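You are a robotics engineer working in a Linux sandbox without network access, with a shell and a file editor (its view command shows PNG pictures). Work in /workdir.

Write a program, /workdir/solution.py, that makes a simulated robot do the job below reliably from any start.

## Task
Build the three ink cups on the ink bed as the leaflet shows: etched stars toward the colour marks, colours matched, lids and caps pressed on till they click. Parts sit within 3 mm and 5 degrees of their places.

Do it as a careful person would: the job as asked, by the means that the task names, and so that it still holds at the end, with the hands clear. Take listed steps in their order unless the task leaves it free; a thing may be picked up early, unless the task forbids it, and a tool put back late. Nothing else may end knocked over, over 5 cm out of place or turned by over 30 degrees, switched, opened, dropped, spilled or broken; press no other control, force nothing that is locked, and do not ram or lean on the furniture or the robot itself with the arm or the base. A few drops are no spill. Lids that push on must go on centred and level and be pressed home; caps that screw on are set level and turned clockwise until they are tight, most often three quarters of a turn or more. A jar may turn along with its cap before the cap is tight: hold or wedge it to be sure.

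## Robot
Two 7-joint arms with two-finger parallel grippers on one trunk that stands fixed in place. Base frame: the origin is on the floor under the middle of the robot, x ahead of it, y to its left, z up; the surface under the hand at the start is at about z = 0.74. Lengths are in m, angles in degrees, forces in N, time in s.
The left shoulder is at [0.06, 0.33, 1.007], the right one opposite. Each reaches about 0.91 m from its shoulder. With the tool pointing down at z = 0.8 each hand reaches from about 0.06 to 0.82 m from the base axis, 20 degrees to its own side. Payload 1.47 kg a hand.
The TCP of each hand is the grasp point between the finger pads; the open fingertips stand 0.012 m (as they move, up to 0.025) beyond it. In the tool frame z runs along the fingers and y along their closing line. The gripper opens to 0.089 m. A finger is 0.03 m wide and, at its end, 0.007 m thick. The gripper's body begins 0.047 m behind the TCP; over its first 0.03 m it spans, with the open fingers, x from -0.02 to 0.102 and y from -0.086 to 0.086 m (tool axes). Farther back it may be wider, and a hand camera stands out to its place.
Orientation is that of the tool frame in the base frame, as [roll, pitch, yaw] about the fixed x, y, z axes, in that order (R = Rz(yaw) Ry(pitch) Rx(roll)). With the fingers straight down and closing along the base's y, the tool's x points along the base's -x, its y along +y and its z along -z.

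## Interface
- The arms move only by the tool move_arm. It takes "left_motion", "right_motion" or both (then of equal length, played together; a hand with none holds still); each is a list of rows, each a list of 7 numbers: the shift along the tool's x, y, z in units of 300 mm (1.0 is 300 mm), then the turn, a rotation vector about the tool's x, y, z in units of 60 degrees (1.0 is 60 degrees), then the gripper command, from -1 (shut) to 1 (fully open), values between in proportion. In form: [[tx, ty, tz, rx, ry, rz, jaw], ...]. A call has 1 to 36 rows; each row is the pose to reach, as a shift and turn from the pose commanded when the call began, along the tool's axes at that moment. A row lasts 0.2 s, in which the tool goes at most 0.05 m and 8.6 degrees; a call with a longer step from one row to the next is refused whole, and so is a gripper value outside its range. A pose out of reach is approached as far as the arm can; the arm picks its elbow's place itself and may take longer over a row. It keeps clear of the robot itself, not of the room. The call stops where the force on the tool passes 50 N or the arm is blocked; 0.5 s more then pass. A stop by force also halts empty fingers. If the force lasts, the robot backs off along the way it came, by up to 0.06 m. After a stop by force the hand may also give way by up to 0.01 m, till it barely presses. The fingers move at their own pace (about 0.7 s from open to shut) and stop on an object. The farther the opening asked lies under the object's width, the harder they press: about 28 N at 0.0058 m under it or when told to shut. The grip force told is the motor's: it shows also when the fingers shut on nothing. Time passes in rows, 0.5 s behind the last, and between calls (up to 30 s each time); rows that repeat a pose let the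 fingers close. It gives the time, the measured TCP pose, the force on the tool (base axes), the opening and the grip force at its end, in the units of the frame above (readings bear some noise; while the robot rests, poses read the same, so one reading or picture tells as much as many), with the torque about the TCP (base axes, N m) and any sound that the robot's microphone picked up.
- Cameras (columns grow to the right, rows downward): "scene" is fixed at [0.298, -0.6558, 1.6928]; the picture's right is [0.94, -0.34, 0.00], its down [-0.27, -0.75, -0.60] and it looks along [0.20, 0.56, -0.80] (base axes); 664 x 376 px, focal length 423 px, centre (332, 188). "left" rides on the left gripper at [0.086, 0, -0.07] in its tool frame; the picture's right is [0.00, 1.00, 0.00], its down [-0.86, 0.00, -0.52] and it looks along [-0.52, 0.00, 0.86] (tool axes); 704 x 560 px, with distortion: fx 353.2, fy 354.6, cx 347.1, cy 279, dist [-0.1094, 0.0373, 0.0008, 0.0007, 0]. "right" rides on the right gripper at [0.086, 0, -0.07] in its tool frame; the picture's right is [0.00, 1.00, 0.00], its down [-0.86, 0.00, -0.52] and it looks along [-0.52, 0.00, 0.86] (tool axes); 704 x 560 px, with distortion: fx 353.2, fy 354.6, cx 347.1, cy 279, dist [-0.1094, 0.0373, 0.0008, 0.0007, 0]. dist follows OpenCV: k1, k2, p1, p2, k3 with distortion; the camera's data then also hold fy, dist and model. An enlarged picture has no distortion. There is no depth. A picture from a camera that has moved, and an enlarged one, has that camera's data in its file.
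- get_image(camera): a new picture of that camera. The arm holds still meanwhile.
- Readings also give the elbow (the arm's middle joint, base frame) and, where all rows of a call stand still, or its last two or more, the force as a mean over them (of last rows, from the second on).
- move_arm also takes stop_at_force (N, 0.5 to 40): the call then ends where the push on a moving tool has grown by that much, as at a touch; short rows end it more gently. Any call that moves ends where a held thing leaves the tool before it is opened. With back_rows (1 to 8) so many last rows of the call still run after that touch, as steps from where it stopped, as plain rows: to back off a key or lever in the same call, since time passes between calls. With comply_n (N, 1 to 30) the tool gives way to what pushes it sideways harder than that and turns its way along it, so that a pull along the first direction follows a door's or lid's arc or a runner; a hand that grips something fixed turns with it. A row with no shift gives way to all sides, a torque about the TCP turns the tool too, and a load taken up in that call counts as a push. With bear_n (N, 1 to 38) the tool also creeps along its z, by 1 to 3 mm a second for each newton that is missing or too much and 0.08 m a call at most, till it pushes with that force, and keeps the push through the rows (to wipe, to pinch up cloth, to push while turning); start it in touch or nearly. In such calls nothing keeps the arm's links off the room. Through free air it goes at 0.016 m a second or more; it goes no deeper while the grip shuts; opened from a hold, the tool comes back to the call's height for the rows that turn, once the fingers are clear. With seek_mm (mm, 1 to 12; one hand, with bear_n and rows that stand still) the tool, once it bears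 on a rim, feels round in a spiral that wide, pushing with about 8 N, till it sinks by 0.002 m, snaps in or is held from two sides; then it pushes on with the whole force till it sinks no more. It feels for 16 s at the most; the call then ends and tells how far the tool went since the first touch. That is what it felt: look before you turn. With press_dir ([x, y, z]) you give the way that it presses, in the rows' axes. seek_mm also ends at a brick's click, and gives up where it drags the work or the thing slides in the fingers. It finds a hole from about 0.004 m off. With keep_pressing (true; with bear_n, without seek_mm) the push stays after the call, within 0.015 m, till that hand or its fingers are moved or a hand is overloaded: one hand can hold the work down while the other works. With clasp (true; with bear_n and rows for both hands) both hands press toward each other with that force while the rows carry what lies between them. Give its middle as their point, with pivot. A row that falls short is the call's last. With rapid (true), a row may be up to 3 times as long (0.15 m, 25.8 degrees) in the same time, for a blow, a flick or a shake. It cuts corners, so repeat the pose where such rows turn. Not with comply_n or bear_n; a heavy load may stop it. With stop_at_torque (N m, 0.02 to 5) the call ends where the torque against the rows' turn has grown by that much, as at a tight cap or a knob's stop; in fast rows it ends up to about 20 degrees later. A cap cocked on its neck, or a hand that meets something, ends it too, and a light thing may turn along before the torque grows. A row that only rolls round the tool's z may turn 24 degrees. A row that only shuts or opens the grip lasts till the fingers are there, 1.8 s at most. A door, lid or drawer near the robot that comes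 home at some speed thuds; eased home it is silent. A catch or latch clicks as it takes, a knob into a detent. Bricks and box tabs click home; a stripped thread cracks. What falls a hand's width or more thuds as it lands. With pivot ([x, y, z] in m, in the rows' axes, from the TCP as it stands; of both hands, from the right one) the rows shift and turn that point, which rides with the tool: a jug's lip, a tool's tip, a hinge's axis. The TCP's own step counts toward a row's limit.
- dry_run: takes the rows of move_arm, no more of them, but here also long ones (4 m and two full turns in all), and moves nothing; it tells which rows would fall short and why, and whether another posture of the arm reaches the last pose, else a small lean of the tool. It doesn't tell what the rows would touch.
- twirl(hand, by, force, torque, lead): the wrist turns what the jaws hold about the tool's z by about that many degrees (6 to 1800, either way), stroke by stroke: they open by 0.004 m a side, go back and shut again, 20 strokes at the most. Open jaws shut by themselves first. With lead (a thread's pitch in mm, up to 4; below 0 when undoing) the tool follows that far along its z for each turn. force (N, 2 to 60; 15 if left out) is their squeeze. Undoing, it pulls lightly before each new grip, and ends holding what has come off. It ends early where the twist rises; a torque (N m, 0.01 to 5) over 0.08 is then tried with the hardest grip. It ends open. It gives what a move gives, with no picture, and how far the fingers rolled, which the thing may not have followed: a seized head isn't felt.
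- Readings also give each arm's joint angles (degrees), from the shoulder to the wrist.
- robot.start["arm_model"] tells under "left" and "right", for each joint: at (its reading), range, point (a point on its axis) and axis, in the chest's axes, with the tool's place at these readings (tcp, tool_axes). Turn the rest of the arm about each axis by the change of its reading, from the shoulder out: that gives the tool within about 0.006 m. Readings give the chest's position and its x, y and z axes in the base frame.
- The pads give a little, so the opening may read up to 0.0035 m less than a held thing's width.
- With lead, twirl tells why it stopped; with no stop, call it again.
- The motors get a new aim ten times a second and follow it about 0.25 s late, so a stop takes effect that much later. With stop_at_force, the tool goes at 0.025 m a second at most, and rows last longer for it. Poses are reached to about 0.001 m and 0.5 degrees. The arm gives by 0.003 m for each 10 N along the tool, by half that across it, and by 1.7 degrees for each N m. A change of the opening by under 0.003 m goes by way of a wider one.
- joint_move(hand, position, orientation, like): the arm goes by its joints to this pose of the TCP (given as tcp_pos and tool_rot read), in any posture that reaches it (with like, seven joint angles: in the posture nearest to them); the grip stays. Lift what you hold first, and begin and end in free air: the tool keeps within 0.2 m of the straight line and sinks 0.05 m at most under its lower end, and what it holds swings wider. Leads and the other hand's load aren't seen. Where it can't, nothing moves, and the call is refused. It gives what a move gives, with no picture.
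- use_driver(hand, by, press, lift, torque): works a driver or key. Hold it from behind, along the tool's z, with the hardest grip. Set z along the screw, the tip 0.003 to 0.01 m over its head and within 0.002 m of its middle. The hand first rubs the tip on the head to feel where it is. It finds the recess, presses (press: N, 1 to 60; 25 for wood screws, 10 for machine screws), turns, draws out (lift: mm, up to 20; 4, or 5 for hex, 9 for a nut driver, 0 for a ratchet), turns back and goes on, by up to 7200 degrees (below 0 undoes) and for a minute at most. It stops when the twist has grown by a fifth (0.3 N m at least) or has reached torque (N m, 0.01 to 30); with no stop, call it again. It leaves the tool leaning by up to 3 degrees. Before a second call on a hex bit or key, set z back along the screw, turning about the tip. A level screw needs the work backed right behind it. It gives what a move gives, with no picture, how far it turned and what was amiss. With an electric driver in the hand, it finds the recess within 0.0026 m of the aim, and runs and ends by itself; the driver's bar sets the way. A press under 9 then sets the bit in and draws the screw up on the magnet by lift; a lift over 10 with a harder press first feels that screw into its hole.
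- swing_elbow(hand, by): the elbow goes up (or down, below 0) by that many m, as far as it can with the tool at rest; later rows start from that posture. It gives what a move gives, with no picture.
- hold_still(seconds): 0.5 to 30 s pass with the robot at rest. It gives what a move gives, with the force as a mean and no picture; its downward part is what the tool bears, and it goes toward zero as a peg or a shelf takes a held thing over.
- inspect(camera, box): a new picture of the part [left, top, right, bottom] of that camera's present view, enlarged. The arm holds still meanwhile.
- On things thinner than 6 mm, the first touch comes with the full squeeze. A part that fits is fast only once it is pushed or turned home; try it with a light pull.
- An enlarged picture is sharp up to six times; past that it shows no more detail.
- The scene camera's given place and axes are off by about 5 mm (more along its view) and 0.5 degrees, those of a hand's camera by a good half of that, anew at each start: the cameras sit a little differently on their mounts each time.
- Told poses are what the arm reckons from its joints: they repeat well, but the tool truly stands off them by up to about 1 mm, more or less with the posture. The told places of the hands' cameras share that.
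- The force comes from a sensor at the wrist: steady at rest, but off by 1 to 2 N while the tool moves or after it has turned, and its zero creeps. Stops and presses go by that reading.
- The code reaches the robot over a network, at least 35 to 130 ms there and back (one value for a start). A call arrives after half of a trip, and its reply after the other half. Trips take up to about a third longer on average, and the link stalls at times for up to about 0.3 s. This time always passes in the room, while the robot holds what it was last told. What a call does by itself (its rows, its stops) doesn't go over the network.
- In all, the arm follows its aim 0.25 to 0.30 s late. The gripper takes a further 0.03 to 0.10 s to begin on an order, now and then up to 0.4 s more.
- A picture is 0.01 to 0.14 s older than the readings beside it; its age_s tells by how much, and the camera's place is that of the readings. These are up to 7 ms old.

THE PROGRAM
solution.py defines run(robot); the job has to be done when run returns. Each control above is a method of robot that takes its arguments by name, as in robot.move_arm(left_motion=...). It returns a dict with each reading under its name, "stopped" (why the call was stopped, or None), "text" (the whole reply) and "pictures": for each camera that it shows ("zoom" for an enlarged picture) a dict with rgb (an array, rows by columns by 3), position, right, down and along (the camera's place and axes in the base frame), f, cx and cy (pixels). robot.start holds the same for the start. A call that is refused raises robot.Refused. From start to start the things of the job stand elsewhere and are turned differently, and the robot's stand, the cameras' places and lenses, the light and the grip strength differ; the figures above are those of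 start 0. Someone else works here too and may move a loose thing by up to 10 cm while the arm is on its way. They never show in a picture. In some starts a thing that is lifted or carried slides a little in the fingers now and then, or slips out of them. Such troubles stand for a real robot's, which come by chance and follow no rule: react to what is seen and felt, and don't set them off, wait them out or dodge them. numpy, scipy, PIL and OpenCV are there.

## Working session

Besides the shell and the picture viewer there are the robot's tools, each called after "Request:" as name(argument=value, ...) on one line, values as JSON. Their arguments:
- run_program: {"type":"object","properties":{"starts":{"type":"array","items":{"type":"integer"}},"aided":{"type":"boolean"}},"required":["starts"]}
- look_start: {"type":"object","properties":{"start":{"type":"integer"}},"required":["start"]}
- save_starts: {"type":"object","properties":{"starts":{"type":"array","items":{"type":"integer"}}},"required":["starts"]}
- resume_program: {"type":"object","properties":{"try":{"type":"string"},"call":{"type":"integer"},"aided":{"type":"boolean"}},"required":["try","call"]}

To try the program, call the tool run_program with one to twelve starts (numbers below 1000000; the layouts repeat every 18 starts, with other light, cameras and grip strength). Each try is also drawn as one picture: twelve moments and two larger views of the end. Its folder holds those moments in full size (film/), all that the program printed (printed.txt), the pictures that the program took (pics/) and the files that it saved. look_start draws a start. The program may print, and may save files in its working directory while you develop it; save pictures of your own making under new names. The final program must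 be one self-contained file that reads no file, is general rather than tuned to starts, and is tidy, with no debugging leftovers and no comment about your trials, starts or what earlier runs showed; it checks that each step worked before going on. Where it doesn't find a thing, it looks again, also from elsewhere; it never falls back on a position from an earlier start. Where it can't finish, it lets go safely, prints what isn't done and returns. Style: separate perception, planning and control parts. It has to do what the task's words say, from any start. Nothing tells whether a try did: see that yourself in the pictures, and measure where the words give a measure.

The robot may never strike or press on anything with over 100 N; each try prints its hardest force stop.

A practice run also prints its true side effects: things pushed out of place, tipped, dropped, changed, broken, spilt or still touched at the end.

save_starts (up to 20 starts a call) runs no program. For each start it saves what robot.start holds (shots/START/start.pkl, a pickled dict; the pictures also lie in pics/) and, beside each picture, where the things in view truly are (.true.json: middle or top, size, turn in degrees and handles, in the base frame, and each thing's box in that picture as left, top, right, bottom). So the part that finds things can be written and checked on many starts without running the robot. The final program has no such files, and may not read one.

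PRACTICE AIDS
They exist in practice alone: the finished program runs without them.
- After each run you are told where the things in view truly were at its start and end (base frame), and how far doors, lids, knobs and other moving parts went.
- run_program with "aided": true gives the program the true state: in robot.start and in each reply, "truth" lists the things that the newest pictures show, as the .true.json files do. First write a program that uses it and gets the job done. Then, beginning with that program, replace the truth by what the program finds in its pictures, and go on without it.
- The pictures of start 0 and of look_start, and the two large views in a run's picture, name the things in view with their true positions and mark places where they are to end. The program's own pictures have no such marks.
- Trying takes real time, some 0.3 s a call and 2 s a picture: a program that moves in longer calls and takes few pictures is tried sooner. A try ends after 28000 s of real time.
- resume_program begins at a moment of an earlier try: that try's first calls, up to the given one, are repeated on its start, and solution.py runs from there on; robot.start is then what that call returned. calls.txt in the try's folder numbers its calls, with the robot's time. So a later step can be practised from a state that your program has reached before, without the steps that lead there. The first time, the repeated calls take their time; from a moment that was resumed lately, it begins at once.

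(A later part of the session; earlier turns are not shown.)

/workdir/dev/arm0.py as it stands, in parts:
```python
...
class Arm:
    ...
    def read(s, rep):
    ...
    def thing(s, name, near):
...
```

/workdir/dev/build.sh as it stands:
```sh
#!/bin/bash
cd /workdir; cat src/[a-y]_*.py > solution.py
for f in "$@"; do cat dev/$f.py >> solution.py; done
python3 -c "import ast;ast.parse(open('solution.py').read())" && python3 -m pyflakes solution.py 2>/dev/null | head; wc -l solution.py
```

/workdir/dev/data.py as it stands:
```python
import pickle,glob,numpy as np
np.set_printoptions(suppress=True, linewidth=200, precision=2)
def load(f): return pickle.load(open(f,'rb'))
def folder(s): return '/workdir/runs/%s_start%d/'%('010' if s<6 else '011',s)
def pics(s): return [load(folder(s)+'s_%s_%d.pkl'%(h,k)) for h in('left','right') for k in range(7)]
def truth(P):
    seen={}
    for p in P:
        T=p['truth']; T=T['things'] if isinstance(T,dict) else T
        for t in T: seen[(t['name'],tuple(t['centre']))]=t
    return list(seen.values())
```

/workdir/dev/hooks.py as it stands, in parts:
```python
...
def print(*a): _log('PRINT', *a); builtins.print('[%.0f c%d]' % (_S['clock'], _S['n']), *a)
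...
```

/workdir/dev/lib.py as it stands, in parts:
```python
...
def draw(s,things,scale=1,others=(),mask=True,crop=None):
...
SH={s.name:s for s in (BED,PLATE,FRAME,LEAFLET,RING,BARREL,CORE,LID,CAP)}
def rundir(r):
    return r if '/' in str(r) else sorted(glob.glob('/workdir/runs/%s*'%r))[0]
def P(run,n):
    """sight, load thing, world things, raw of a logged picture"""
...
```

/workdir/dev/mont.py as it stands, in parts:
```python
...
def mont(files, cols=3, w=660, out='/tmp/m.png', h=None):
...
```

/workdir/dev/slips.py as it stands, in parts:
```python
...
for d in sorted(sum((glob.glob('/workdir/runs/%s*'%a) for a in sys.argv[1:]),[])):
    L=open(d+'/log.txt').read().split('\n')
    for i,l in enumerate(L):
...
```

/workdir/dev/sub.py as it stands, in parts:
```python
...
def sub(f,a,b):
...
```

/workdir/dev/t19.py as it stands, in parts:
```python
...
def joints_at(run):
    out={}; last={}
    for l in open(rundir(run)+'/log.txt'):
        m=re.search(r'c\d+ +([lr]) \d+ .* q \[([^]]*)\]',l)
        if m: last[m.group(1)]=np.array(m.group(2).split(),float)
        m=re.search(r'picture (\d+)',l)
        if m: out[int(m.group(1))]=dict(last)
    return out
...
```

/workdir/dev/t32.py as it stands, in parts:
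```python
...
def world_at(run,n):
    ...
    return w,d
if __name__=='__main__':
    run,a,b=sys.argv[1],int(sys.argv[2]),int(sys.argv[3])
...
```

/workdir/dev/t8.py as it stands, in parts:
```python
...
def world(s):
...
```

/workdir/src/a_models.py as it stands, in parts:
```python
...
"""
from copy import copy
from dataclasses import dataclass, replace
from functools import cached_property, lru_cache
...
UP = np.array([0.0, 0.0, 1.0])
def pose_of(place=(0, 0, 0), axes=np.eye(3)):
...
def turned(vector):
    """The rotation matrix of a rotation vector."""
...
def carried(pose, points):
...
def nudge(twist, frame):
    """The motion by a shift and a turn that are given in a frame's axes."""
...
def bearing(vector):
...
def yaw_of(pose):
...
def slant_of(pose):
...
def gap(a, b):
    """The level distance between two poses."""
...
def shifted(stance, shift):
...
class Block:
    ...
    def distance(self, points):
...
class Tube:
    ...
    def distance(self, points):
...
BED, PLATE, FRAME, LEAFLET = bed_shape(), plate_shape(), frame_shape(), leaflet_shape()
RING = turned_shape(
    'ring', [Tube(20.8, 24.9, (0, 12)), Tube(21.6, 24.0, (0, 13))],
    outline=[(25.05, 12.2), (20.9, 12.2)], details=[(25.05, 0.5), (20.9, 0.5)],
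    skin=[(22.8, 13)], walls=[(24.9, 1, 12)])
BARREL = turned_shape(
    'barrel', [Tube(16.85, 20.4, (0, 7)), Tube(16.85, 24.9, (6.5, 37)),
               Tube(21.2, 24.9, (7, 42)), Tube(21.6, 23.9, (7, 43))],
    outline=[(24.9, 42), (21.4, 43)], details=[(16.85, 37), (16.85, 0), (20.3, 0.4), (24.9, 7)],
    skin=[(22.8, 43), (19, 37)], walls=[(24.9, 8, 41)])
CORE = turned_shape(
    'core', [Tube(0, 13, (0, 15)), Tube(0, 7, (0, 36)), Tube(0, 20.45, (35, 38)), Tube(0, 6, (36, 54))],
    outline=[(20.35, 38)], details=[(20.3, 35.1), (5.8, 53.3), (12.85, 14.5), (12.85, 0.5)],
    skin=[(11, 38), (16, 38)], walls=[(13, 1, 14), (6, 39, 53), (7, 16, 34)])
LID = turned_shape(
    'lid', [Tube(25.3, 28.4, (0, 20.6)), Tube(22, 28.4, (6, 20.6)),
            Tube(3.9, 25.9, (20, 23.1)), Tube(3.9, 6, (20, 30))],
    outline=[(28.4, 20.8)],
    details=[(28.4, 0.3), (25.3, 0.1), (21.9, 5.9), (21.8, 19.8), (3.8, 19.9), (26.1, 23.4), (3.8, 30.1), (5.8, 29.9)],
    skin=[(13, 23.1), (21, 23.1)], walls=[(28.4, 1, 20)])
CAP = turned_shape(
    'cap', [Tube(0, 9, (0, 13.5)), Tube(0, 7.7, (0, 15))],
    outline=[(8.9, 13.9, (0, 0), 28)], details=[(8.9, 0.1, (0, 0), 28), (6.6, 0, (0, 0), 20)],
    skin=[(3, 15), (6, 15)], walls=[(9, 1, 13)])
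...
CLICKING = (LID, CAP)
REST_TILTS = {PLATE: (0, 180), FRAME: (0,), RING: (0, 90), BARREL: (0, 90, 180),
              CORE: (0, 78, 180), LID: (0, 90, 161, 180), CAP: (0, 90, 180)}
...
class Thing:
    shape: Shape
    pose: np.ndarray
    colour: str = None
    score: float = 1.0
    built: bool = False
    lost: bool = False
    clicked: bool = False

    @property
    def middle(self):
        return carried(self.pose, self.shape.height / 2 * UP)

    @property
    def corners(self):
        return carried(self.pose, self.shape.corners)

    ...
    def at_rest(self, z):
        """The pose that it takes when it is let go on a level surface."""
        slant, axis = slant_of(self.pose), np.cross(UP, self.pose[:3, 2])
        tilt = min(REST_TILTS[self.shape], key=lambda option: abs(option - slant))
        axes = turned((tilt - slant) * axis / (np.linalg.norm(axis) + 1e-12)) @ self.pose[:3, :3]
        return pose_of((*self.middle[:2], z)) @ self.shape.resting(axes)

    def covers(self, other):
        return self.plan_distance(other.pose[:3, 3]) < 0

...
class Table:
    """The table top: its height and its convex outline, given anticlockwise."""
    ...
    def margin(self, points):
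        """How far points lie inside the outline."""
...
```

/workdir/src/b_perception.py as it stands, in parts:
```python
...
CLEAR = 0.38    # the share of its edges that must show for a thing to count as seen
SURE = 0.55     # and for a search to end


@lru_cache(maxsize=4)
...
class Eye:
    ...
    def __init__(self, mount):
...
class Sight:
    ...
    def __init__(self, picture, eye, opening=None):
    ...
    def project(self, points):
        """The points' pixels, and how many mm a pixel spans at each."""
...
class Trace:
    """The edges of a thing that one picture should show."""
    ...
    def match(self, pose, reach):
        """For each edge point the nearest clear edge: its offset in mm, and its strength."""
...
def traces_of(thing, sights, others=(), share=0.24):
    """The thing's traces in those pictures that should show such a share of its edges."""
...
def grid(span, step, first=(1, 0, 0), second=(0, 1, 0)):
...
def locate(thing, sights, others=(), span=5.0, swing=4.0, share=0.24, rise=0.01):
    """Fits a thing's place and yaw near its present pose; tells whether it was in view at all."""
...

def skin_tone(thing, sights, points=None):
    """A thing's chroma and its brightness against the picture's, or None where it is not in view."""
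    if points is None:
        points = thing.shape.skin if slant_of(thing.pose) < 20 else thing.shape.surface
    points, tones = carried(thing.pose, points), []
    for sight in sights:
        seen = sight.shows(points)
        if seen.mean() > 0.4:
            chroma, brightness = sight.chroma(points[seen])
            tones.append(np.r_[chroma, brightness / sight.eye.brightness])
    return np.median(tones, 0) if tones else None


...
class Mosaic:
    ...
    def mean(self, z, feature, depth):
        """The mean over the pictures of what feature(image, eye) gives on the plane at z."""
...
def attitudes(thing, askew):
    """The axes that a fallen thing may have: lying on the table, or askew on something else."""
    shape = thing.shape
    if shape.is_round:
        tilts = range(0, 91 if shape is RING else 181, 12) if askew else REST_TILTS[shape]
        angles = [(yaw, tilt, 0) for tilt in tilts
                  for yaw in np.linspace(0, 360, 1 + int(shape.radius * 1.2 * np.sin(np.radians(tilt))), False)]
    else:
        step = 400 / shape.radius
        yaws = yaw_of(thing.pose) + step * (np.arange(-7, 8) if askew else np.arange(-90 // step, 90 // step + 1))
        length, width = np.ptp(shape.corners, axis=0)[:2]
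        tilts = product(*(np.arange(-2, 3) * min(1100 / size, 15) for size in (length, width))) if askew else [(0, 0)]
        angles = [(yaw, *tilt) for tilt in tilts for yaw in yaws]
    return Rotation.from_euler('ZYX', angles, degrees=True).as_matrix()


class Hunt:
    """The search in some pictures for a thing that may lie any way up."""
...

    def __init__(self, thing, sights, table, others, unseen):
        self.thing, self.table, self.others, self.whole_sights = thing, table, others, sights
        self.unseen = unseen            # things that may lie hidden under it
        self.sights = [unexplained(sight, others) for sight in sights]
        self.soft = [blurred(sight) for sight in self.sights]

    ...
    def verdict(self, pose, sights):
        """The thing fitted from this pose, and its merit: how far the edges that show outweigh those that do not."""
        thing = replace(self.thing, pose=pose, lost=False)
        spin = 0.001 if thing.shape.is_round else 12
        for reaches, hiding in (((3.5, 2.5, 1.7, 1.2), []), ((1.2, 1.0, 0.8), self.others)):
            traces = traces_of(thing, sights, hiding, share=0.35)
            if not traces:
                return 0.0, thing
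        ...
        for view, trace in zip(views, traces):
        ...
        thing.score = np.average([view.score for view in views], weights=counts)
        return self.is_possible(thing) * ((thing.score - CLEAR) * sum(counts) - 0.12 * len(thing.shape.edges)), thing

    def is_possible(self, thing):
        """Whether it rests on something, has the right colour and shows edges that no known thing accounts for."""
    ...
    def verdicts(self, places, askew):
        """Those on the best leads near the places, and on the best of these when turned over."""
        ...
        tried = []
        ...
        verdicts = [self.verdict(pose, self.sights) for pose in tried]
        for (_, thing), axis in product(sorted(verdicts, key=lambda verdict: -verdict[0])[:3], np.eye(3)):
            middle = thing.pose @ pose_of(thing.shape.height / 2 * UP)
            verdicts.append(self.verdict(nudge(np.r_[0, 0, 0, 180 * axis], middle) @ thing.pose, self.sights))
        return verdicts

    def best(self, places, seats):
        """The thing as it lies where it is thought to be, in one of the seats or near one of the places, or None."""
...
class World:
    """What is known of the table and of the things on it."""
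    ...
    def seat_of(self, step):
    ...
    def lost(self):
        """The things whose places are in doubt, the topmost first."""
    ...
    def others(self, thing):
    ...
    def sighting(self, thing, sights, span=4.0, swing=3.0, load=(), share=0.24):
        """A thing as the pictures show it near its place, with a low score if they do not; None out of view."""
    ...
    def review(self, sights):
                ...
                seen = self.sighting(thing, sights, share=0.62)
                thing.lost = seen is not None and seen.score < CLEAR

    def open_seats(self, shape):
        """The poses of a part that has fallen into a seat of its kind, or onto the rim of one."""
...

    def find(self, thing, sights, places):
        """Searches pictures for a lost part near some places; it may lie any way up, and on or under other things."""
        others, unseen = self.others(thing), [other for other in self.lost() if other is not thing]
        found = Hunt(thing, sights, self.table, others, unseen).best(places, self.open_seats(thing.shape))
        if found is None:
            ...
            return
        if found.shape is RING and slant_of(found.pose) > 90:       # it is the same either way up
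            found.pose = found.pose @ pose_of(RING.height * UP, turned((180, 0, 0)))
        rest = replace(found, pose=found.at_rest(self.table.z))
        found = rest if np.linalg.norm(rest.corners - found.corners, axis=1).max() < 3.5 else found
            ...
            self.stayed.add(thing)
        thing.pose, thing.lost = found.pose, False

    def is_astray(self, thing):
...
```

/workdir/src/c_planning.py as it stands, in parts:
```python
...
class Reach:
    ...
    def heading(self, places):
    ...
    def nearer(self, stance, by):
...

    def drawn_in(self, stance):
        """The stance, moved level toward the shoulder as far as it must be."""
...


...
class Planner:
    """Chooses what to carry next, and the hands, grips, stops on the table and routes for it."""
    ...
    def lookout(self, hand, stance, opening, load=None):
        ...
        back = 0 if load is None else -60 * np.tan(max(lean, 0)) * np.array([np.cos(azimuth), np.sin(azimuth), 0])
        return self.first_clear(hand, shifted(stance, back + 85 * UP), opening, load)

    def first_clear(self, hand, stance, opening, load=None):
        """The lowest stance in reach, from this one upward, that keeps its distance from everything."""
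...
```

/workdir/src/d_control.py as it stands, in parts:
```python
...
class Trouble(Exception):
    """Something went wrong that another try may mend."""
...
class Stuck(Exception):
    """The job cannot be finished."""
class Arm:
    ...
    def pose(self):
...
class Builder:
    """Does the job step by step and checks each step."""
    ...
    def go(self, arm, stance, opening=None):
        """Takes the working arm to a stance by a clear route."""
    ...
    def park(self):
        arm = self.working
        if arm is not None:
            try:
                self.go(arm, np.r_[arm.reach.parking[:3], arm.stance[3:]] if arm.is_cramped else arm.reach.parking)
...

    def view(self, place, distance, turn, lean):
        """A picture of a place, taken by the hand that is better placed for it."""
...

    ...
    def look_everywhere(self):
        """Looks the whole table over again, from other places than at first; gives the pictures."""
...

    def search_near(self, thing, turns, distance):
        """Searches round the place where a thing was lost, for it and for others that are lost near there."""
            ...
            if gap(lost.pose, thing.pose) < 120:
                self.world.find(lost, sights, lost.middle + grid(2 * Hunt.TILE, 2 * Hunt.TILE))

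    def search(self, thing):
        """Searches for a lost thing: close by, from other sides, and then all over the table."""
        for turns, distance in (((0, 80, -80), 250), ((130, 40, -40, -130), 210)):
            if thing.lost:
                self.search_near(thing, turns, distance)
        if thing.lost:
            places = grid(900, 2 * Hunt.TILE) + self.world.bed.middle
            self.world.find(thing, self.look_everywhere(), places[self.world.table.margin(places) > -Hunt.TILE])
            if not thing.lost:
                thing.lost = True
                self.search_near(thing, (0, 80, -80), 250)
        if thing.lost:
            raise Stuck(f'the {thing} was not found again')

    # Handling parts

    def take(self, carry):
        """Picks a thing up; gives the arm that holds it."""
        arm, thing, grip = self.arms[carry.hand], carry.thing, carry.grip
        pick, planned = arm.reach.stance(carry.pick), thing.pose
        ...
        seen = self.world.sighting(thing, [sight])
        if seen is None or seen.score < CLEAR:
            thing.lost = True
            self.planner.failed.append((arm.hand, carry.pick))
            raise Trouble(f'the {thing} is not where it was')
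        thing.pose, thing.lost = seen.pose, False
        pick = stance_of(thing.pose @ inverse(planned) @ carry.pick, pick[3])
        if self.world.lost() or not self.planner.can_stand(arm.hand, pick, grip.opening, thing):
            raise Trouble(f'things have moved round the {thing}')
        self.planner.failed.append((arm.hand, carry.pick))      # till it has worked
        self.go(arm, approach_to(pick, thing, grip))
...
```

View /tmp/m.png

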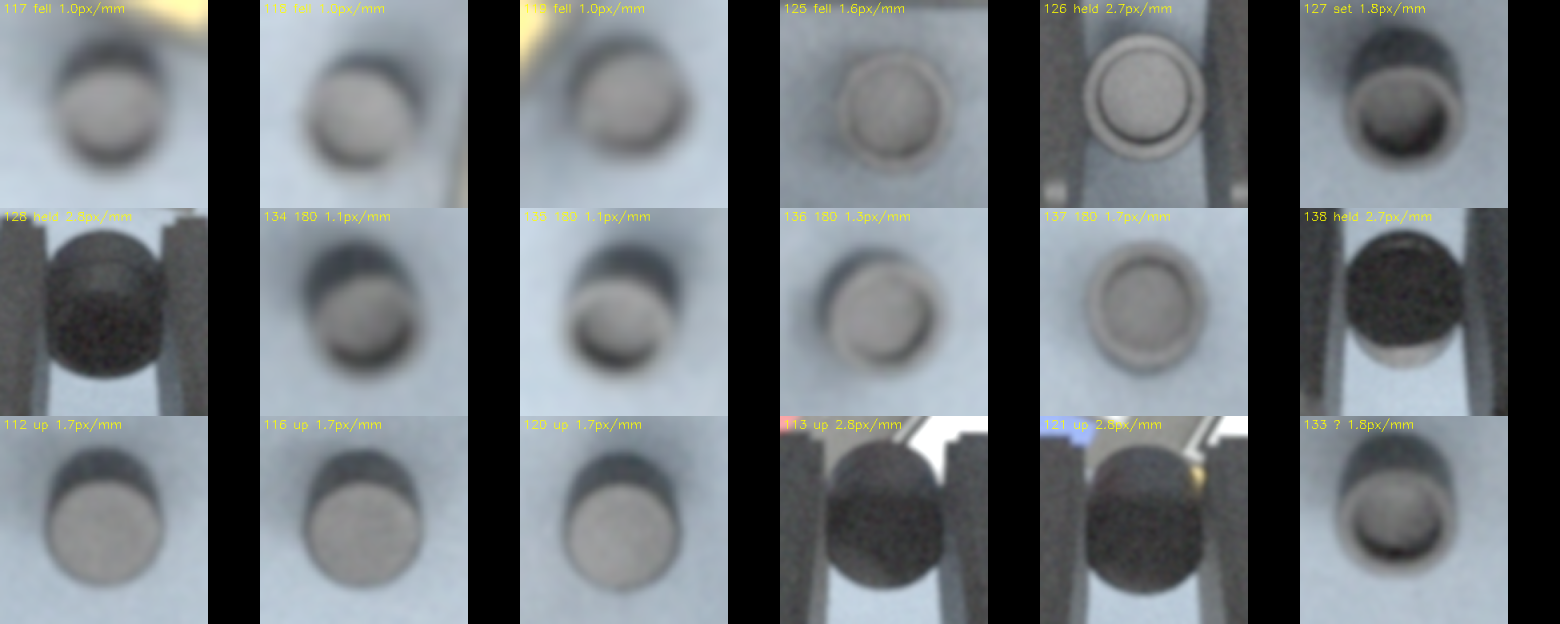

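```bash
cd /workdir/dev; cat > t35.py <<'E'
from lib import *
import re
np.set_printoptions(suppress=True,precision=2,linewidth=200)
def over(t): 
    m=t.pose@pose_of(t.shape.height/2*UP); return replace(t,pose=nudge(np.r_[0,0,0,180,0,0],m)@t.pose)
rows=[]
for run in sorted(sum((glob.glob('/workdir/runs/%s*'%p) for p in sys.argv[1:]),[])):
    L=open(run+'/log.txt').read().split('\n')
    for i,l in enumerate(L):
        m=re.search(r' take cap \[([^\]]*)\].*slant (\d+) ->',l)
        if not m or int(m[2]) not in (0,180): continue
        n=next((int(re.search(r'picture (\d+)',x)[1]) for x in L[i:i+12] if 'picture' in x),None)
        if n is None: continue
        s,load,things,d=P(run,n); p=np.array(m[1].split(),float)
        t=min((t for t in things if t.shape is CAP),key=lambda t:np.linalg.norm(t.pose[:3,3]-p)); oth=[o for o in things if o is not t and not o.lost]
        if not locate(t,[s],oth,4.0,3.0,0.24,1.0) or t.score<CLEAR: continue
        up=t if int(m[2])==0 else over(t); dn=over(up)
        locate(up,[s],oth,2,3,0.24,1.0); locate(dn,[s],oth,2,3,0.24,1.0)
        tr=Trace(s,dn,oth); k=np.abs(np.linalg.norm(tr.edges[:,:2],axis=1)-6.6)<0.1
        st=tr.match(dn.pose,0.5)[3][k]
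        rows.append((st.mean() if len(st) else -1,run[-14:],n,m[2],up.score,dn.score,k.sum()))
rows.sort(reverse=True)
print(len(rows))
for r in rows[:28]: print('%.2f %s %d slant %s up %.2f dn %.2f n %d'%r)
E
OMP_NUM_THREADS=1 python3 t35.py 022 023 024 025 026 027 028
```

```text
92
0.84 ns/028_start28 127 slant 0 up 0.82 dn 0.82 n 20
0.77 ns/028_start28 133 slant 0 up 0.86 dn 0.82 n 20
0.72 ns/028_start28 137 slant 180 up 0.72 dn 0.73 n 20
0.68 ns/028_start31 85 slant 180 up 0.76 dn 0.75 n 20
0.45 ns/028_start28 125 slant 0 up 0.48 dn 0.46 n 20
0.30 uns/025_start0 73 slant 0 up 0.67 dn 0.42 n 20
0.27 uns/025_start4 86 slant 0 up 0.79 dn 0.62 n 20
0.25 ns/028_start28 120 slant 0 up 0.77 dn 0.62 n 20
0.24 uns/025_start3 76 slant 0 up 0.71 dn 0.58 n 20
0.23 ns/026_start17 77 slant 0 up 0.75 dn 0.60 n 20
0.22 ns/026_start15 82 slant 0 up 0.79 dn 0.62 n 20
0.21 ns/028_start31 81 slant 0 up 0.76 dn 0.59 n 20
0.21 uns/025_start3 79 slant 0 up 0.77 dn 0.60 n 20
0.21 uns/026_start7 71 slant 0 up 0.78 dn 0.61 n 20
0.20 uns/025_start3 74 slant 0 up 0.78 dn 0.60 n 20
0.19 ns/026_start12 79 slant 0 up 0.78 dn 0.60 n 20
0.19 uns/025_start0 79 slant 0 up 0.82 dn 0.63 n 20
0.19 ns/027_start21 95 slant 0 up 0.70 dn 0.53 n 20
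0.19 uns/025_start5 77 slant 0 up 0.77 dn 0.60 n 20
0.19 uns/025_start3 83 slant 0 up 0.78 dn 0.60 n 20
0.19 ns/027_start22 114 slant 0 up 0.78 dn 0.60 n 20
0.19 uns/025_start4 89 slant 0 up 0.78 dn 0.60 n 20
0.18 ns/027_start18 93 slant 0 up 0.78 dn 0.59 n 20
0.18 ns/026_start13 80 slant 0 up 0.79 dn 0.62 n 20
0.18 uns/025_start0 76 slant 0 up 0.78 dn 0.61 n 20
0.18 ns/026_start13 77 slant 0 up 0.79 dn 0.61 n 20
0.18 uns/025_start2 89 slant 0 up 0.78 dn 0.60 n 20
0.18 uns/025_start3 86 slant 0 up 0.78 dn 0.60 n 20
```

```bash
cd /workdir/dev; grep -E "picture|FORCED|take|held|INSERT|PRINT|FIND" ../runs/028_start26/log.txt | sed -E 's/ +/ /g' | cut -c1-200 | awk '$1>590 && $1<670'; python3 - <<'E'
from lib import *
import re
L=open('/workdir/runs/028_start26/log.txt').read().split('\n')
ns=[int(l.split()[-1]) for l in L if 'picture' in l and 609<float(l.split()[0])<667]
ims=[]
for n in ns:
    s,load,things,d=P('028_start26',n)
    u,sc=s.project(np.array([(630,-205,780)],float)); u=u[0]; r=int(75/sc[0])
    im=cv2.getRectSubPix(s.image,(2*r,2*r),tuple(float(x) for x in u))
    im=np.clip(cv2.resize(im,(380,380),interpolation=cv2.INTER_CUBIC),0,255).astype(np.uint8)[...,::-1].copy()
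    cv2.putText(im,f'{n}',(3,15),0,0.5,(0,255,255),1); ims.append(im)
mont(ims,4,380,'/tmp/m.png')
E
```

```text
 590.1 831s c259 r 3 {'bear_n': 7, 'seek_mm': 3} [ 667.9 -100.4 840.3 18.1 0.7 0.2] dev [-2.9 1.5 -6.3] w12.0 F [0. 0.1 0.5] q [18 42 3 78 -2 60 4] e1190 dt4.7 STOP ['the right tool went since the fir
 590.1 831s c259 INSERTED core True off [-2.4 1.6 0.3 0.2 0.6 0.3] lean 0 (6.7, 0.3) dt 13.5
 592.6 835s c262 picture 63
 592.6 837s c262 take core [ 365.3 -388.6 739.4] right cost 3.7 pick [ 365.3 -388.6 806.8 -10.4 -0. -0. ] put [ 669.8 -189.5 840.9 17.9 -0. -0. ] the core of the right cup slant 0 -> 0 w12
 596.6 841s c264 picture 64
 607.8 851s c268 FORCED [ 649.8 -203.7 895.2 15.7 0. 0. ] 17 None
 609.1 852s c269 PRINT Trying again: the core slipped out of the fingers.
 610.9 855s c271 picture 65
 614.2 858s c273 picture 66
 619.5 863s c275 picture 67
 619.5 976s c275 FIND core from [ 649.5 -203.8 854.9] LOST 112s [([619, -213, 780], 62), ([669, -15, 801], 0), ([667, -101, 801], 0)]
 656.0 995s c277 picture 68
 659.5 999s c279 picture 69
 662.8 1003s c281 picture 70
 666.3 1007s c283 picture 71
 666.3 1076s c283 FIND core from [ 649.5 -203.8 854.9] LOST 69s [([619, -213, 780], 62), ([669, -15, 801], 0), ([667, -101, 801], 0)]
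```

View /tmp/m.png

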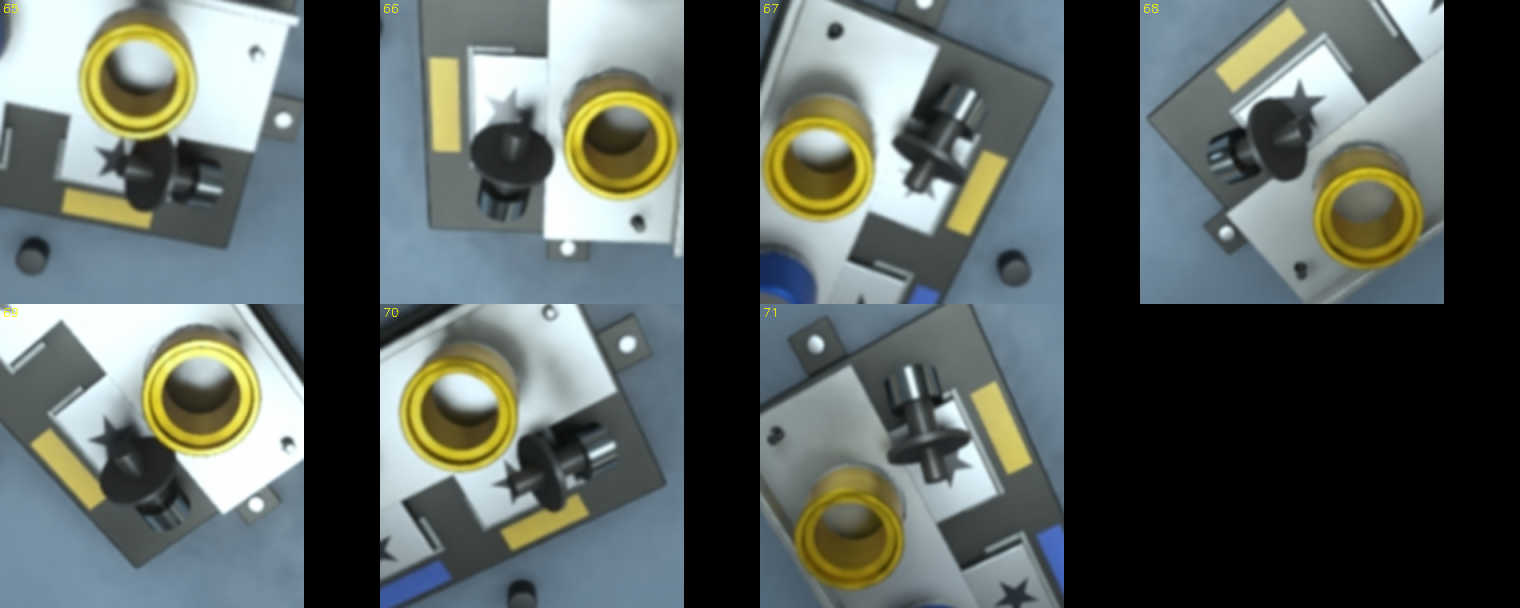

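```bash
cd /workdir/dev; cat > t36.py <<'E'
from t32 import *
run='028_start26'
for a,b in ((65,67),(68,71)):
    w,d=world_at(run,b); sights=[P(run,n)[0] for n in range(a,b+1)]
    t=w.lost()[0]; h=Hunt(t,sights,w.table,w.others(t),[])
    tr=np.array([619,-213,780.])
    ax=Rotation.from_euler('ZYX',(95,62,0),degrees=True).as_matrix()
    pose=pose_of(tr-ax[:,2]*27,ax)
    m,th=h.verdict(pose,h.sights); print('true',m,th.score,th.middle,slant_of(th.pose),h.is_possible(th))
    pts=carried(th.pose,CORE.surface); print([ (str(o),round(o.distance(pts).min(),1)) for o in h.others if o.distance(pts).min()<6], skin_tone(th,sights))
    print('own',np.hstack([x.match(th.pose,0.5)[3] for x in traces_of(th,h.sights,h.others)]).mean())
    mont([draw(s,[th],3,h.others,crop=30) for s in sights],4,380,'/tmp/m%d.png'%a)
    t0=time.time()
    leads=sorted((l for pl in t.middle+grid(120,120) for l in h.leads(pl,True)),key=lambda l:-l[0]); print(len(leads),time.time()-t0)
    for k,(mm,p) in enumerate(leads[:400]):
        x=Thing(CORE,p)
        if k<12 or np.linalg.norm(x.middle-tr)<8 and k<200: print(k,round(mm,1),x.middle,round(slant_of(p)),round(bearing(p[:3,2])))
E
OMP_NUM_THREADS=1 python3 t36.py
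```

```text
true -26.395021150090223 0.34340670796579587 [ 619.2 -213.7  778.8] 62.29682797412132 True
[('bed', np.float64(-0.3)), ('plate', np.float64(-0.8)), ('frame', np.float64(1.3))] [ 0.1 -0.1  0.5]
own 0.3384081042758342
2196 27.505375146865845
0 42.4 [ 619.5 -212.8  782.3] 60 82
1 22.2 [ 583.5 -335.8  778.3] 156 144
2 20.7 [ 679.5 -221.8  840.4] 168 120
3 18.2 [ 580.5 -335.8  776.9] 168 60
4 18.0 [682.5 -47.8 828.9] 168 0
5 17.5 [ 583.5 -335.8  780. ] 144 144
6 16.5 [ 583.5 -335.8  786.8] 156 180
7 15.7 [ 577.5 -332.8  776.9] 168 120
8 15.4 [ 580.5 -338.8  776.9] 168 0
9 14.1 [685.5 -47.8 831.6] 156 0
10 13.4 [ 586.5 -335.8  786. ] 168 180
11 11.9 [ 676.5 -221.8  840.4] 168 60
14 10.6 [ 619.5 -212.8  781.9] 72 75
34 6.0 [ 622.5 -215.8  781.9] 72 90
56 3.4 [ 619.5 -212.8  784.9] 48 76
88 -0.2 [ 619.5 -212.8  782.3] 60 65
117 -2.5 [ 616.5 -215.8  784.4] 84 -173
154 -4.7 [ 619.5 -212.8  785.7] 60 98
199 -6.9 [ 616.5 -215.8  785.7] 96 -43
true -1.187874398376998 0.4161206155429148 [ 619.2 -213.8  779.1] 62.218679197387 True
[('bed', np.float64(-0.0)), ('plate', np.float64(-0.5)), ('frame', np.float64(1.5))] [ 0.1 -0.1  0.5]
own 0.41079040476490697
2196 27.187263011932373
0 46.7 [ 619.5 -212.8  782.3] 60 82
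1 22.3 [ 622.5 -197.8  788.1] 120 -98
2 18.0 [ 685.5 -140.8  838.3] 12 -120
3 16.5 [ 577.5 -338.8  791. ] 12 -120
4 14.4 [ 703.5 -173.8  825.4] 96 0
5 13.7 [ 574.5 -335.8  789.2] 168 -60
6 13.5 [ 691.5 -212.8  840.4] 168 60
7 13.4 [ 727.5 -185.8  776.7] 96 173
8 12.0 [ 595.5 -224.8  781.4] 108 15
9 11.9 [ 619.5 -215.8  783.7] 48 76
10 11.7 [ 574.5 -341.8  780.3] 156 36
11 10.7 [ 622.5 -197.8  787.8] 108 -105
14 10.1 [ 622.5 -215.8  781.9] 72 90
32 6.3 [ 619.5 -215.8  781.9] 72 75
42 4.8 [ 619.5 -218.8  783.7] 84 -158
56 2.3 [ 616.5 -209.8  783.4] 60 65
107 -1.7 [ 619.5 -218.8  784. ] 84 -173
```

```bash
cd /workdir; rm -rf /tmp/src_028; cp -r src /tmp/src_028; cd dev; cat sub.py; cat > e1.py <<'E'
from sub import *
# --- faint things
sub(B,"""SURE = 0.55     # and for a search to end
""","""SURE = 0.55     # and for a search to end
FAINT = 0.24    # and for the last search, when no other has found it
""")
sub(B,"""    def __init__(self, thing, sights, table, others, unseen):
        self.thing, self.table, self.others, self.whole_sights = thing, table, others, sights
        self.unseen = unseen            # things that may lie hidden under it
""","""    def __init__(self, thing, sights, table, others, unseen, bar):
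        self.thing, self.table, self.others, self.whole_sights = thing, table, others, sights
        self.unseen = unseen            # things that may lie hidden under it
        self.bar = bar                  # the share of its edges that must show
""")
sub(B,"""        return self.is_possible(thing) * ((thing.score - CLEAR) * sum(counts) - 0.12 * len(thing.shape.edges)), thing
""","""        merit = (thing.score - self.bar) * sum(counts) - 0.12 * len(thing.shape.edges)
        return merit * self.is_possible(thing), thing
""")
sub(B,"""        for (_, thing), axis in product(sorted(verdicts, key=lambda verdict: -verdict[0])[:3], np.eye(3)):
            middle = thing.pose @ pose_of(thing.shape.height / 2 * UP)
            verdicts.append(self.verdict(nudge(np.r_[0, 0, 0, 180 * axis], middle) @ thing.pose, self.sights))
        return verdicts
""","""        best = [thing for _, thing in sorted(verdicts, key=lambda verdict: -verdict[0])[:3]]
        return verdicts + [self.verdict(thing.reversed(axis), self.sights) for thing in best for axis in np.eye(3)]
""")
sub(A,"""    def covers(self, other):
""","""    def reversed(self, axis=(1, 0, 0)):
        \"\"\"Its pose after half a turn about one of its own axes, through its middle.\"\"\"
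        return self.pose @ nudge(np.r_[0, 0, 0, 180 * np.array(axis)], pose_of(self.shape.height / 2 * UP))

    def covers(self, other):
""")
sub(A,"""    lost: bool = False
    clicked""","""    lost: bool = False
    fallen: bool = False
    clicked""")
sub(B,"""                thing.lost = seen is not None and seen.score < CLEAR
""","""                thing.lost = seen is not None and not bears_out(seen, thing)

    def is_reversed(self, cap, sight):
        \"\"\"Whether a picture from close by shows a cap's mouth at its other end; nothing else tells its ends apart.\"\"\"
        def merit(pose):
            trace = Trace(sight, replace(cap, pose=pose), self.others(cap))
            return (trace.match(pose, 0.5)[3] - CLEAR).sum() if len(trace.edges) else 0.0

        other = self.sighting(replace(cap, pose=cap.reversed(), lost=True), [sight], 2.0)
        return other is not None and merit(other.pose) > merit(cap.pose) + 1
""")
sub(B,"""def skin_tone(""","""def bears_out(seen, thing):
    \"\"\"Whether a thing shows clearly, or nearly as clearly as when it was found.\"\"\"
    return seen.score > min(CLEAR, 0.75 * thing.score)


def skin_tone(""")
sub(B,"""    def find(self, thing, sights, places):""","""    def find(self, thing, sights, places, bar=CLEAR):""")
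sub(B,"""others, unseen).best(""","""others, unseen, bar).best(""")
sub(B,"""            found.pose = found.pose @ pose_of(RING.height * UP, turned((180, 0, 0)))
""","""            found.pose = found.reversed()
""")
sub(B,"""        thing.pose, thing.lost = found.pose, False
""","""        thing.pose, thing.score, thing.lost, thing.fallen = found.pose, found.score, False, True
""")
E
PYTHONPATH=. python3 e1.py
```

```text
A='/workdir/src/a_models.py'; B='/workdir/src/b_perception.py'; C='/workdir/src/c_planning.py'; D='/workdir/src/d_control.py'; H='/workdir/dev/hooks.py'
def sub(f,a,b):
    s=open(f).read(); assert s.count(a)==1,(f,a,s.count(a)); open(f,'w').write(s.replace(a,b))
```

```bash
cd /workdir/dev; cat > e2.py <<'E'
from sub import *
s=open(B).read(); a=s.index("        def merit(pose):"); b=s.index("    def open_seats")
s=s[:a]+'''        def merit(pose):
            option = replace(cap, pose=pose)
            locate(option, [sight], self.others(cap), 2.0, rise=1.0)
            return (option.score - CLEAR) * len(Trace(sight, option, self.others(cap)).edges)

        return merit(cap.reversed()) > merit(cap.pose)

'''+s[b:]
open(B,'w').write(s)
sub(D,"""    def search_near(self, thing, turns, distance):""","""    def search_near(self, thing, turns, distance, bar=CLEAR):""")
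sub(D,"""lost.middle + grid(2 * Hunt.TILE, 2 * Hunt.TILE))""","""lost.middle + grid(2 * Hunt.TILE, 2 * Hunt.TILE), bar)""")
s=open(D).read(); a=s.index("    def search(self, thing):"); b=s.index("    # Handling parts")
s=s[:a]+'''    def search(self, thing):
        """Searches for a lost thing: close by, from other sides, all over the table, and last for faint signs of it."""
        last_pose = thing.pose
        for turns, distance in (((0, 80, -80), 250), ((130, 40, -40, -130), 210)):
            if thing.lost:
                self.search_near(thing, turns, distance)
        if thing.lost:
            places = grid(900, 2 * Hunt.TILE) + self.world.bed.middle
            self.world.find(thing, self.look_everywhere(), places[self.world.table.margin(places) > -Hunt.TILE])
            if not thing.lost:
                thing.lost = True
                self.search_near(thing, (0, 80, -80), 250, FAINT)
        if thing.lost:
            thing.pose = last_pose
            self.search_near(thing, (100, 20, -60), 200, FAINT)
        if thing.lost:
            raise Stuck(f'the {thing} was not found again')

'''+s[b:]
open(D,'w').write(s)
sub(D,"""        if seen is None or seen.score < CLEAR:
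            thing.lost = True
            self.planner""","""        if seen is None or not bears_out(seen, thing):
            thing.lost = True
            self.planner""")
sub(D,"""        thing.pose, thing.lost = seen.pose, False
""","""        thing.pose, thing.lost = seen.pose, False
        if thing.shape is CAP and thing.fallen and self.world.is_reversed(thing, sight):
            thing.pose = thing.reversed()
            raise Trouble('the cap lies the other way round')
""")
# easing
sub(C,"""    def drawn_in(self, stance):""","""    def eased(self, stance):
        \"\"\"The stance half way to one, at the same height, in which all joints have room.\"\"\"
        plain = np.r_[self.nearer(stance, self.distance(stance) - 480)[:3], self.heading(stance), 20, 0]
        return (stance + plain) / 2

    def drawn_in(self, stance):""")
sub(D,"""    def view(self, place, distance, turn, lean):""","""    def ease(self):
        \"\"\"Gives room to the joints of a working arm that they have stopped.\"\"\"
        arm = self.working
        if arm is not None and arm.is_cramped:
            with suppress(Cramped):
                self.go(arm, self.planner.first_clear(arm.hand, arm.reach.eased(arm.stance), arm.width, arm.load))

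    def view(self, place, distance, turn, lean):""")
sub(A,"from copy import copy\n","from contextlib import suppress\nfrom copy import copy\n")
sub(D,"""        arm = self.working
        if arm is not None and arm.load is not None:
            hold""","""        self.ease()
        arm = self.working
        if arm is not None and arm.load is not None:
            hold""")
# low look with the frame
sub(C,"""        return self.first_clear(hand, shifted(stance, back + 85 * UP), opening, load)""","""        rise = 40 if load is not None and load.shape is FRAME else 85       # the frame hides the pins from any height
        return self.first_clear(hand, shifted(stance, back + rise * UP), opening, load)""")
# frame's other ways of lying
sub(A,"FRAME: (0,),","FRAME: (0, 90, 166),")
sub(B,"""        tilts = product(*(np.arange(-2, 3) * min(1100 / size, 15) for size in (length, width))) if askew else [(0, 0)]
        angles = [(yaw, *tilt) for tilt in tilts for yaw in yaws]""","""        tilts = product(*(np.arange(-2, 3) * min(1100 / size, 15) for size in (length, width)))
        angles = [(yaw, *tilt) for tilt in (tilts if askew else product(REST_TILTS[shape], [0])) for yaw in yaws]""")
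E
PYTHONPATH=. python3 e2.py; cat > t37.py <<'E'
from t32 import *
def hunt(run,a,b,bar=CLEAR):
    w,d=world_at(run,b); sights=[P(run,n)[0] for n in range(a,b+1)]
    for t in w.lost():
        t0=time.time(); w.find(t,sights,t.middle+grid(2*Hunt.TILE,2*Hunt.TILE),bar); print(run,a,t,'lost' if t.lost else (t.middle,round(slant_of(t.pose)),round(t.score,2)),'%.0fs'%(time.time()-t0),flush=True)
    return w,t
if __name__=='__main__':
    for x in sys.argv[1:]:
        r,a,b,*bar=x.split(':'); hunt(r,int(a),int(b),*map(float,bar))
E
export OMP_NUM_THREADS=1; (python3 t37.py 028_start26:65:67:0.24 028_start26:68:71:0.24 028_start32:33:35 &  python3 t37.py 028_start29:37:39 028_start29:40:43; wait)
```

```text
028_start26 65 core (array([ 619.2, -213.7,  778.9]), 62, np.float64(0.35)) 38s
028_start26 68 core (array([ 619.2, -213.8,  779.2]), 62, np.float64(0.42)) 40s
028_start29 37 frame lost 113s
028_start32 33 frame lost 94s
028_start29 40 frame lost 88s
```

```bash
cd /workdir/dev; cat > e3.py <<'E'
from sub import *
sub(A,"FRAME: (0, 90, 166),","FRAME: (0, 90, -166),")
sub(A,"tilt = min(REST_TILTS[self.shape], key","tilt = min(map(abs, REST_TILTS[self.shape]), key")
E
PYTHONPATH=. python3 e3.py; cat > t38.py <<'E'
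from t32 import *
run='028_start32'
w,d=world_at(run,35); sights=[P(run,n)[0] for n in range(33,36)]
t=w.lost()[0]; h=Hunt(t,sights,w.table,w.others(t),[],CLEAR)
print(t.middle,yaw_of(t.pose))
leads=sorted((l for pl in t.middle+grid(120,120) for l in h.leads(pl,False)),key=lambda l:-l[0])
ims=[]
for k,(mm,p) in enumerate(leads[:6]):
    x=Thing(FRAME,p); m,th=h.verdict(p,h.sights); print(k,round(mm,1),x.middle,round(slant_of(p)),round(bearing(p[:3,1])),m,th.score,th.middle,slant_of(th.pose),h.is_possible(th))
    if k==0: ims+=[draw(s,[th],1.5,h.others,crop=30) for s in sights]
mont(ims,3,600,'/tmp/m.png')
E
export OMP_NUM_THREADS=1; (python3 t38.py &  python3 t37.py 028_start29:37:39; wait)
```

```text
[673.5 -12.1 862. ] -0.11770849144911139
0 335.7 [733.5  -6.1 775.8] 90 92 -0.0 0.2966609253021945 [733.8   1.2 772.3] 91.35181707474392 False
1 316.7 [733.5 -21.1 775.8] 90 85 -79.17220350263278 0.2872353690975642 [733.8 -23.6 773.8] 91.67789303088945 True
2 285.0 [733.5  23.9 775.8] 90 95 -0.0 0.29144463276907434 [733.6  22.7 768.5] 90.81622545835268 False
3 265.9 [733.5 -30.1 775.8] 90 82 -0.0 0.3044521532354702 [733.2 -35.2 773.4] 91.55431895081686 False
4 265.2 [727.5   2.9 775.8] 90 90 -0.0 0.32674132450463894 [728.1   0.7 758.6] 92.6680250622667 False
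5 262.7 [733.5 -72.1 775.8] 90 85 -0.0 0.2696541250779777 [735.3 -67.1 775.6] 90.91475664654942 False
028_start29 37 frame lost 86s
```

View /tmp/m.png

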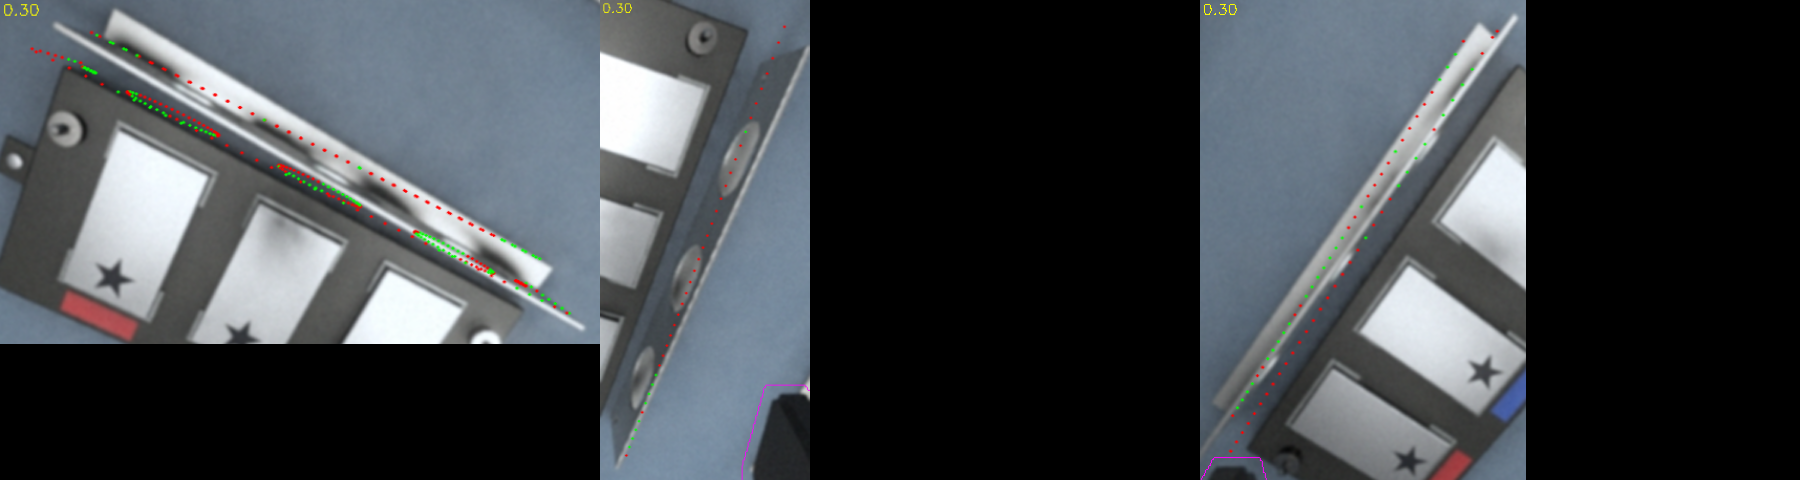

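```bash
cd /workdir/dev; cat > e4.py <<'E'
from sub import *
sub(A,"FRAME: (0, 90, -166),","FRAME: (0,),")
sub(A,"tilt = min(map(abs, REST_TILTS[self.shape]), key","tilt = min(REST_TILTS[self.shape], key")
sub(B,"""        tilts = product(*(np.arange(-2, 3) * min(1100 / size, 15) for size in (length, width)))
        angles = [(yaw, *tilt) for tilt in (tilts if askew else product(REST_TILTS[shape], [0])) for yaw in yaws]""","""        tilts = product(*(np.arange(-2, 3) * min(1100 / size, 15) for size in (length, width))) if askew else [(0, 0)]
        angles = [(yaw, *tilt) for tilt in tilts for yaw in yaws]""")
E
PYTHONPATH=. python3 e4.py; head -5 ../runs/028_start28/calls.txt; grep -n "" ../runs/028_start28/calls.txt | sed -n '578,582p' | cut -c1-200; grep -E " bed \[" ../runs/028_start28/log.txt ../runs/028_start26/log.txt| cut -c1-160
cat > mkres.py <<'E'
# mkres.py run picture [extra python] : writes dev/res.py, a hook that restores the world as it was at a logged picture
from t32 import *
import re,base64
run,n=sys.argv[1],int(sys.argv[2])
w,d=world_at(run,n); eyes={}
for k in range(n,0,-1):
    e=pickle.load(open('%s/p%03d.pkl'%(rundir(run),k),'rb')); eyes.setdefault(e['hand'],e['eye'])
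    if len(eyes)==2: break
marks=eval(re.search(r" bed \[[^\]]*\] (\[[^\]]*\])",open(rundir(run)+'/log.txt').read())[1])
blob=base64.b64encode(pickle.dumps(dict(eyes=eyes,things=d['things'],table=d['table'],hand=d['hand'],marks=marks,load=d['load']))).decode()
open('/workdir/dev/res.py','w').write('''

import base64
def _restore(b):
    d = pickle.loads(base64.b64decode(%r)); SH = {s.name: s for s in (BED, PLATE, FRAME, LEAFLET, RING, BARREL, CORE, LID, CAP)}
    for h, e in d['eyes'].items(): b.arms[h].eye.__dict__.update(e)
    w = b.world = World.__new__(World); w.table = Table(*d['table']); w.things = [Thing(SH[t[0]], t[1], t[2], 1.0, t[3], t[4]) for t in d['things']]
    w.bed = w.things[0]; w.stayed = set(); w.marks = d['marks']; w.seated = {(BED, None): w.bed}
    for st in (st for stage in STAGES for st in stage):
        for t in w.things:
            if st.base_key in w.seated and t.built and t.shape is st.shape and gap(t.pose, w.seat_of(st)) < 5: w.seated[st.key] = t
    b.planner = Planner({h: a.reach for h, a in b.arms.items()}, w); arm = b.working = b.arms[d['hand']]; arm.opening = arm.width
    %s
Builder.survey = _restore
'''%(blob,sys.argv[3] if len(sys.argv)>3 else ''))
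E
python3 mkres.py 028_start28 138 "w.things.append(Thing(CAP, arm.pose @ d['load'][1], lost=True))"; ./build.sh hooks res
```

```text
1 5.4 s move_arm
2 10.8 s move_arm
3 12.6 s joint_move
4 12.7 s get_image
5 15.5 s joint_move
578:578 1408.9 s move_arm
579:579 1409.9 s move_arm
580:580 1411.3 s move_arm
581:581 1412.1 s move_arm
582:582 1412.9 s move_arm
../runs/028_start28/log.txt: 101.7  139s c51 bed [649.6   0.7 754.7  -0.    0.    0. ] ['red', 'blue', 'yellow'] [('bed', [650.0, 1.0], 0.58), ('cap', [386.0, -
../runs/028_start28/log.txt:1048.5 1604s c454   review bed [649.6   0.7 754.7] 0.87 0.0 [-0.1  0.2]
../runs/028_start28/log.txt:1117.9 1710s c481   review bed [649.6   0.7 754.7] 0.84 0.1 [0.1 0.1]
../runs/028_start28/log.txt:1118.9 1713s c483   review bed [649.6   0.7 754.7] 0.83 0.1 [0.1 0. ]
../runs/028_start26/log.txt: 102.9  142s c56 bed [ 649.8 -101.5  755.4   -0.     0.    -0. ] ['red', 'blue', 'yellow'] [('bed', [650.0, -101.0], 0.66), ('cap', 
2371 solution.py
```

Request:
resume_program(try="028_start28", call=579, aided=true)

```text
start 28: the program crashed; ended at 1410 s after 0 calls; force stops 0; side effects: none; picture: runs/029_start28/film.png
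truly, at the start (base frame, m): etched plate middle [0.598, 0.485, 0.745], turned -120.0 degrees; etched plate middle [0.485, 0.36, 0.745], turned -143.0 degrees; etched plate middle [0.514, -0.053, 0.745], turned 63.0 degrees; cup frame middle [0.829, -0.033, 0.75], turned -83.0 degrees; doctor ring middle [0.461, 0.045, 0.746], turned 71.0 degrees; doctor ring middle [0.544, 0.146, 0.746], turned 120.0 degrees; doctor ring middle [0.641, 0.307, 0.746], turned -149.0 degrees; cup barrel middle [0.715, 0.209, 0.761], turned 48.0 degrees; cup barrel middle [0.715, 0.469, 0.761], turned 78.0 degrees; cup barrel middle [0.793, 0.296, 0.761], turned -96.0 degrees; magnet core middle [0.675, -0.246, 0.767], turned 176.0 degrees; magnet core middle [0.565, -0.26, 0.767], turned -110.0 degrees; magnet core middle [0.722, -0.508, 0.767], turned 21.0 degrees; cup lid middle [0.642, -0.427, 0.755], turned 89.0 degrees; cup lid middle [0.919, -0.271, 0.755], turned 18.0 degrees; cup lid middle [0.805, -0.247, 0.755], turned 19.0 degrees
truly, at the end (base frame, m): etched plate middle [0.65, 0.088, 0.761], turned -90.0 degrees; etched plate middle [0.65, 0.0, 0.761], turned -90.0 degrees; etched plate middle [0.65, -0.088, 0.761], turned -90.0 degrees; cup frame middle [0.673, 0.0, 0.777], turned -90.0 degrees; doctor ring middle [0.672, -0.083, 0.791], turned 3.0 degrees; doctor ring middle [0.671, 0.001, 0.772], turned 146.0 degrees; doctor ring middle [0.67, 0.089, 0.772], turned -80.0 degrees; cup barrel middle [0.67, 0.089, 0.793], turned 32.0 degrees; cup barrel middle [0.67, 0.001, 0.793], turned 34.0 degrees; cup barrel middle [0.66, -0.1, 0.794], turned -80.0 degrees; magnet core middle [0.655, -0.108, 0.794], turned 167.0 degrees; magnet core middle [0.669, 0.089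, 0.801], turned -81.0 degrees; cup lid middle [0.67, 0.089, 0.824], turned 140.0 degrees; cup lid middle [0.67, 0.001, 0.824], turned 61.0 degrees; cup lid middle [0.643, -0.125, 0.799], turned 9.0 degrees; filler cap middle [0.67, 0.001, 0.841], turned 161.0 degrees
Traceback (most recent call last):
  File "solution.py", line 2355, in run
    try: _run(_Robot(robot))
         ~~~~^^^^^^^^^^^^^^^
  File "solution.py", line 2273, in run
    builder = Builder(robot)
  File "solution.py", line 2302, in g
    r = f(*a, **k)
  File "solution.py", line 1925, in __init__
    self.arms = {hand: Arm(robot, hand) for hand in ('left', 'right')}
                       ~~~^^^^^^^^^^^^^
  File "solution.py", line 1801, in __init__
    self.eye = Eye(inverse(tool_pose(self.told)) @ camera_pose(start['pictures'][hand]))
                                                               ~~~~~~~~~~~~~~~~~^^^^^^
KeyError: 'left'
```

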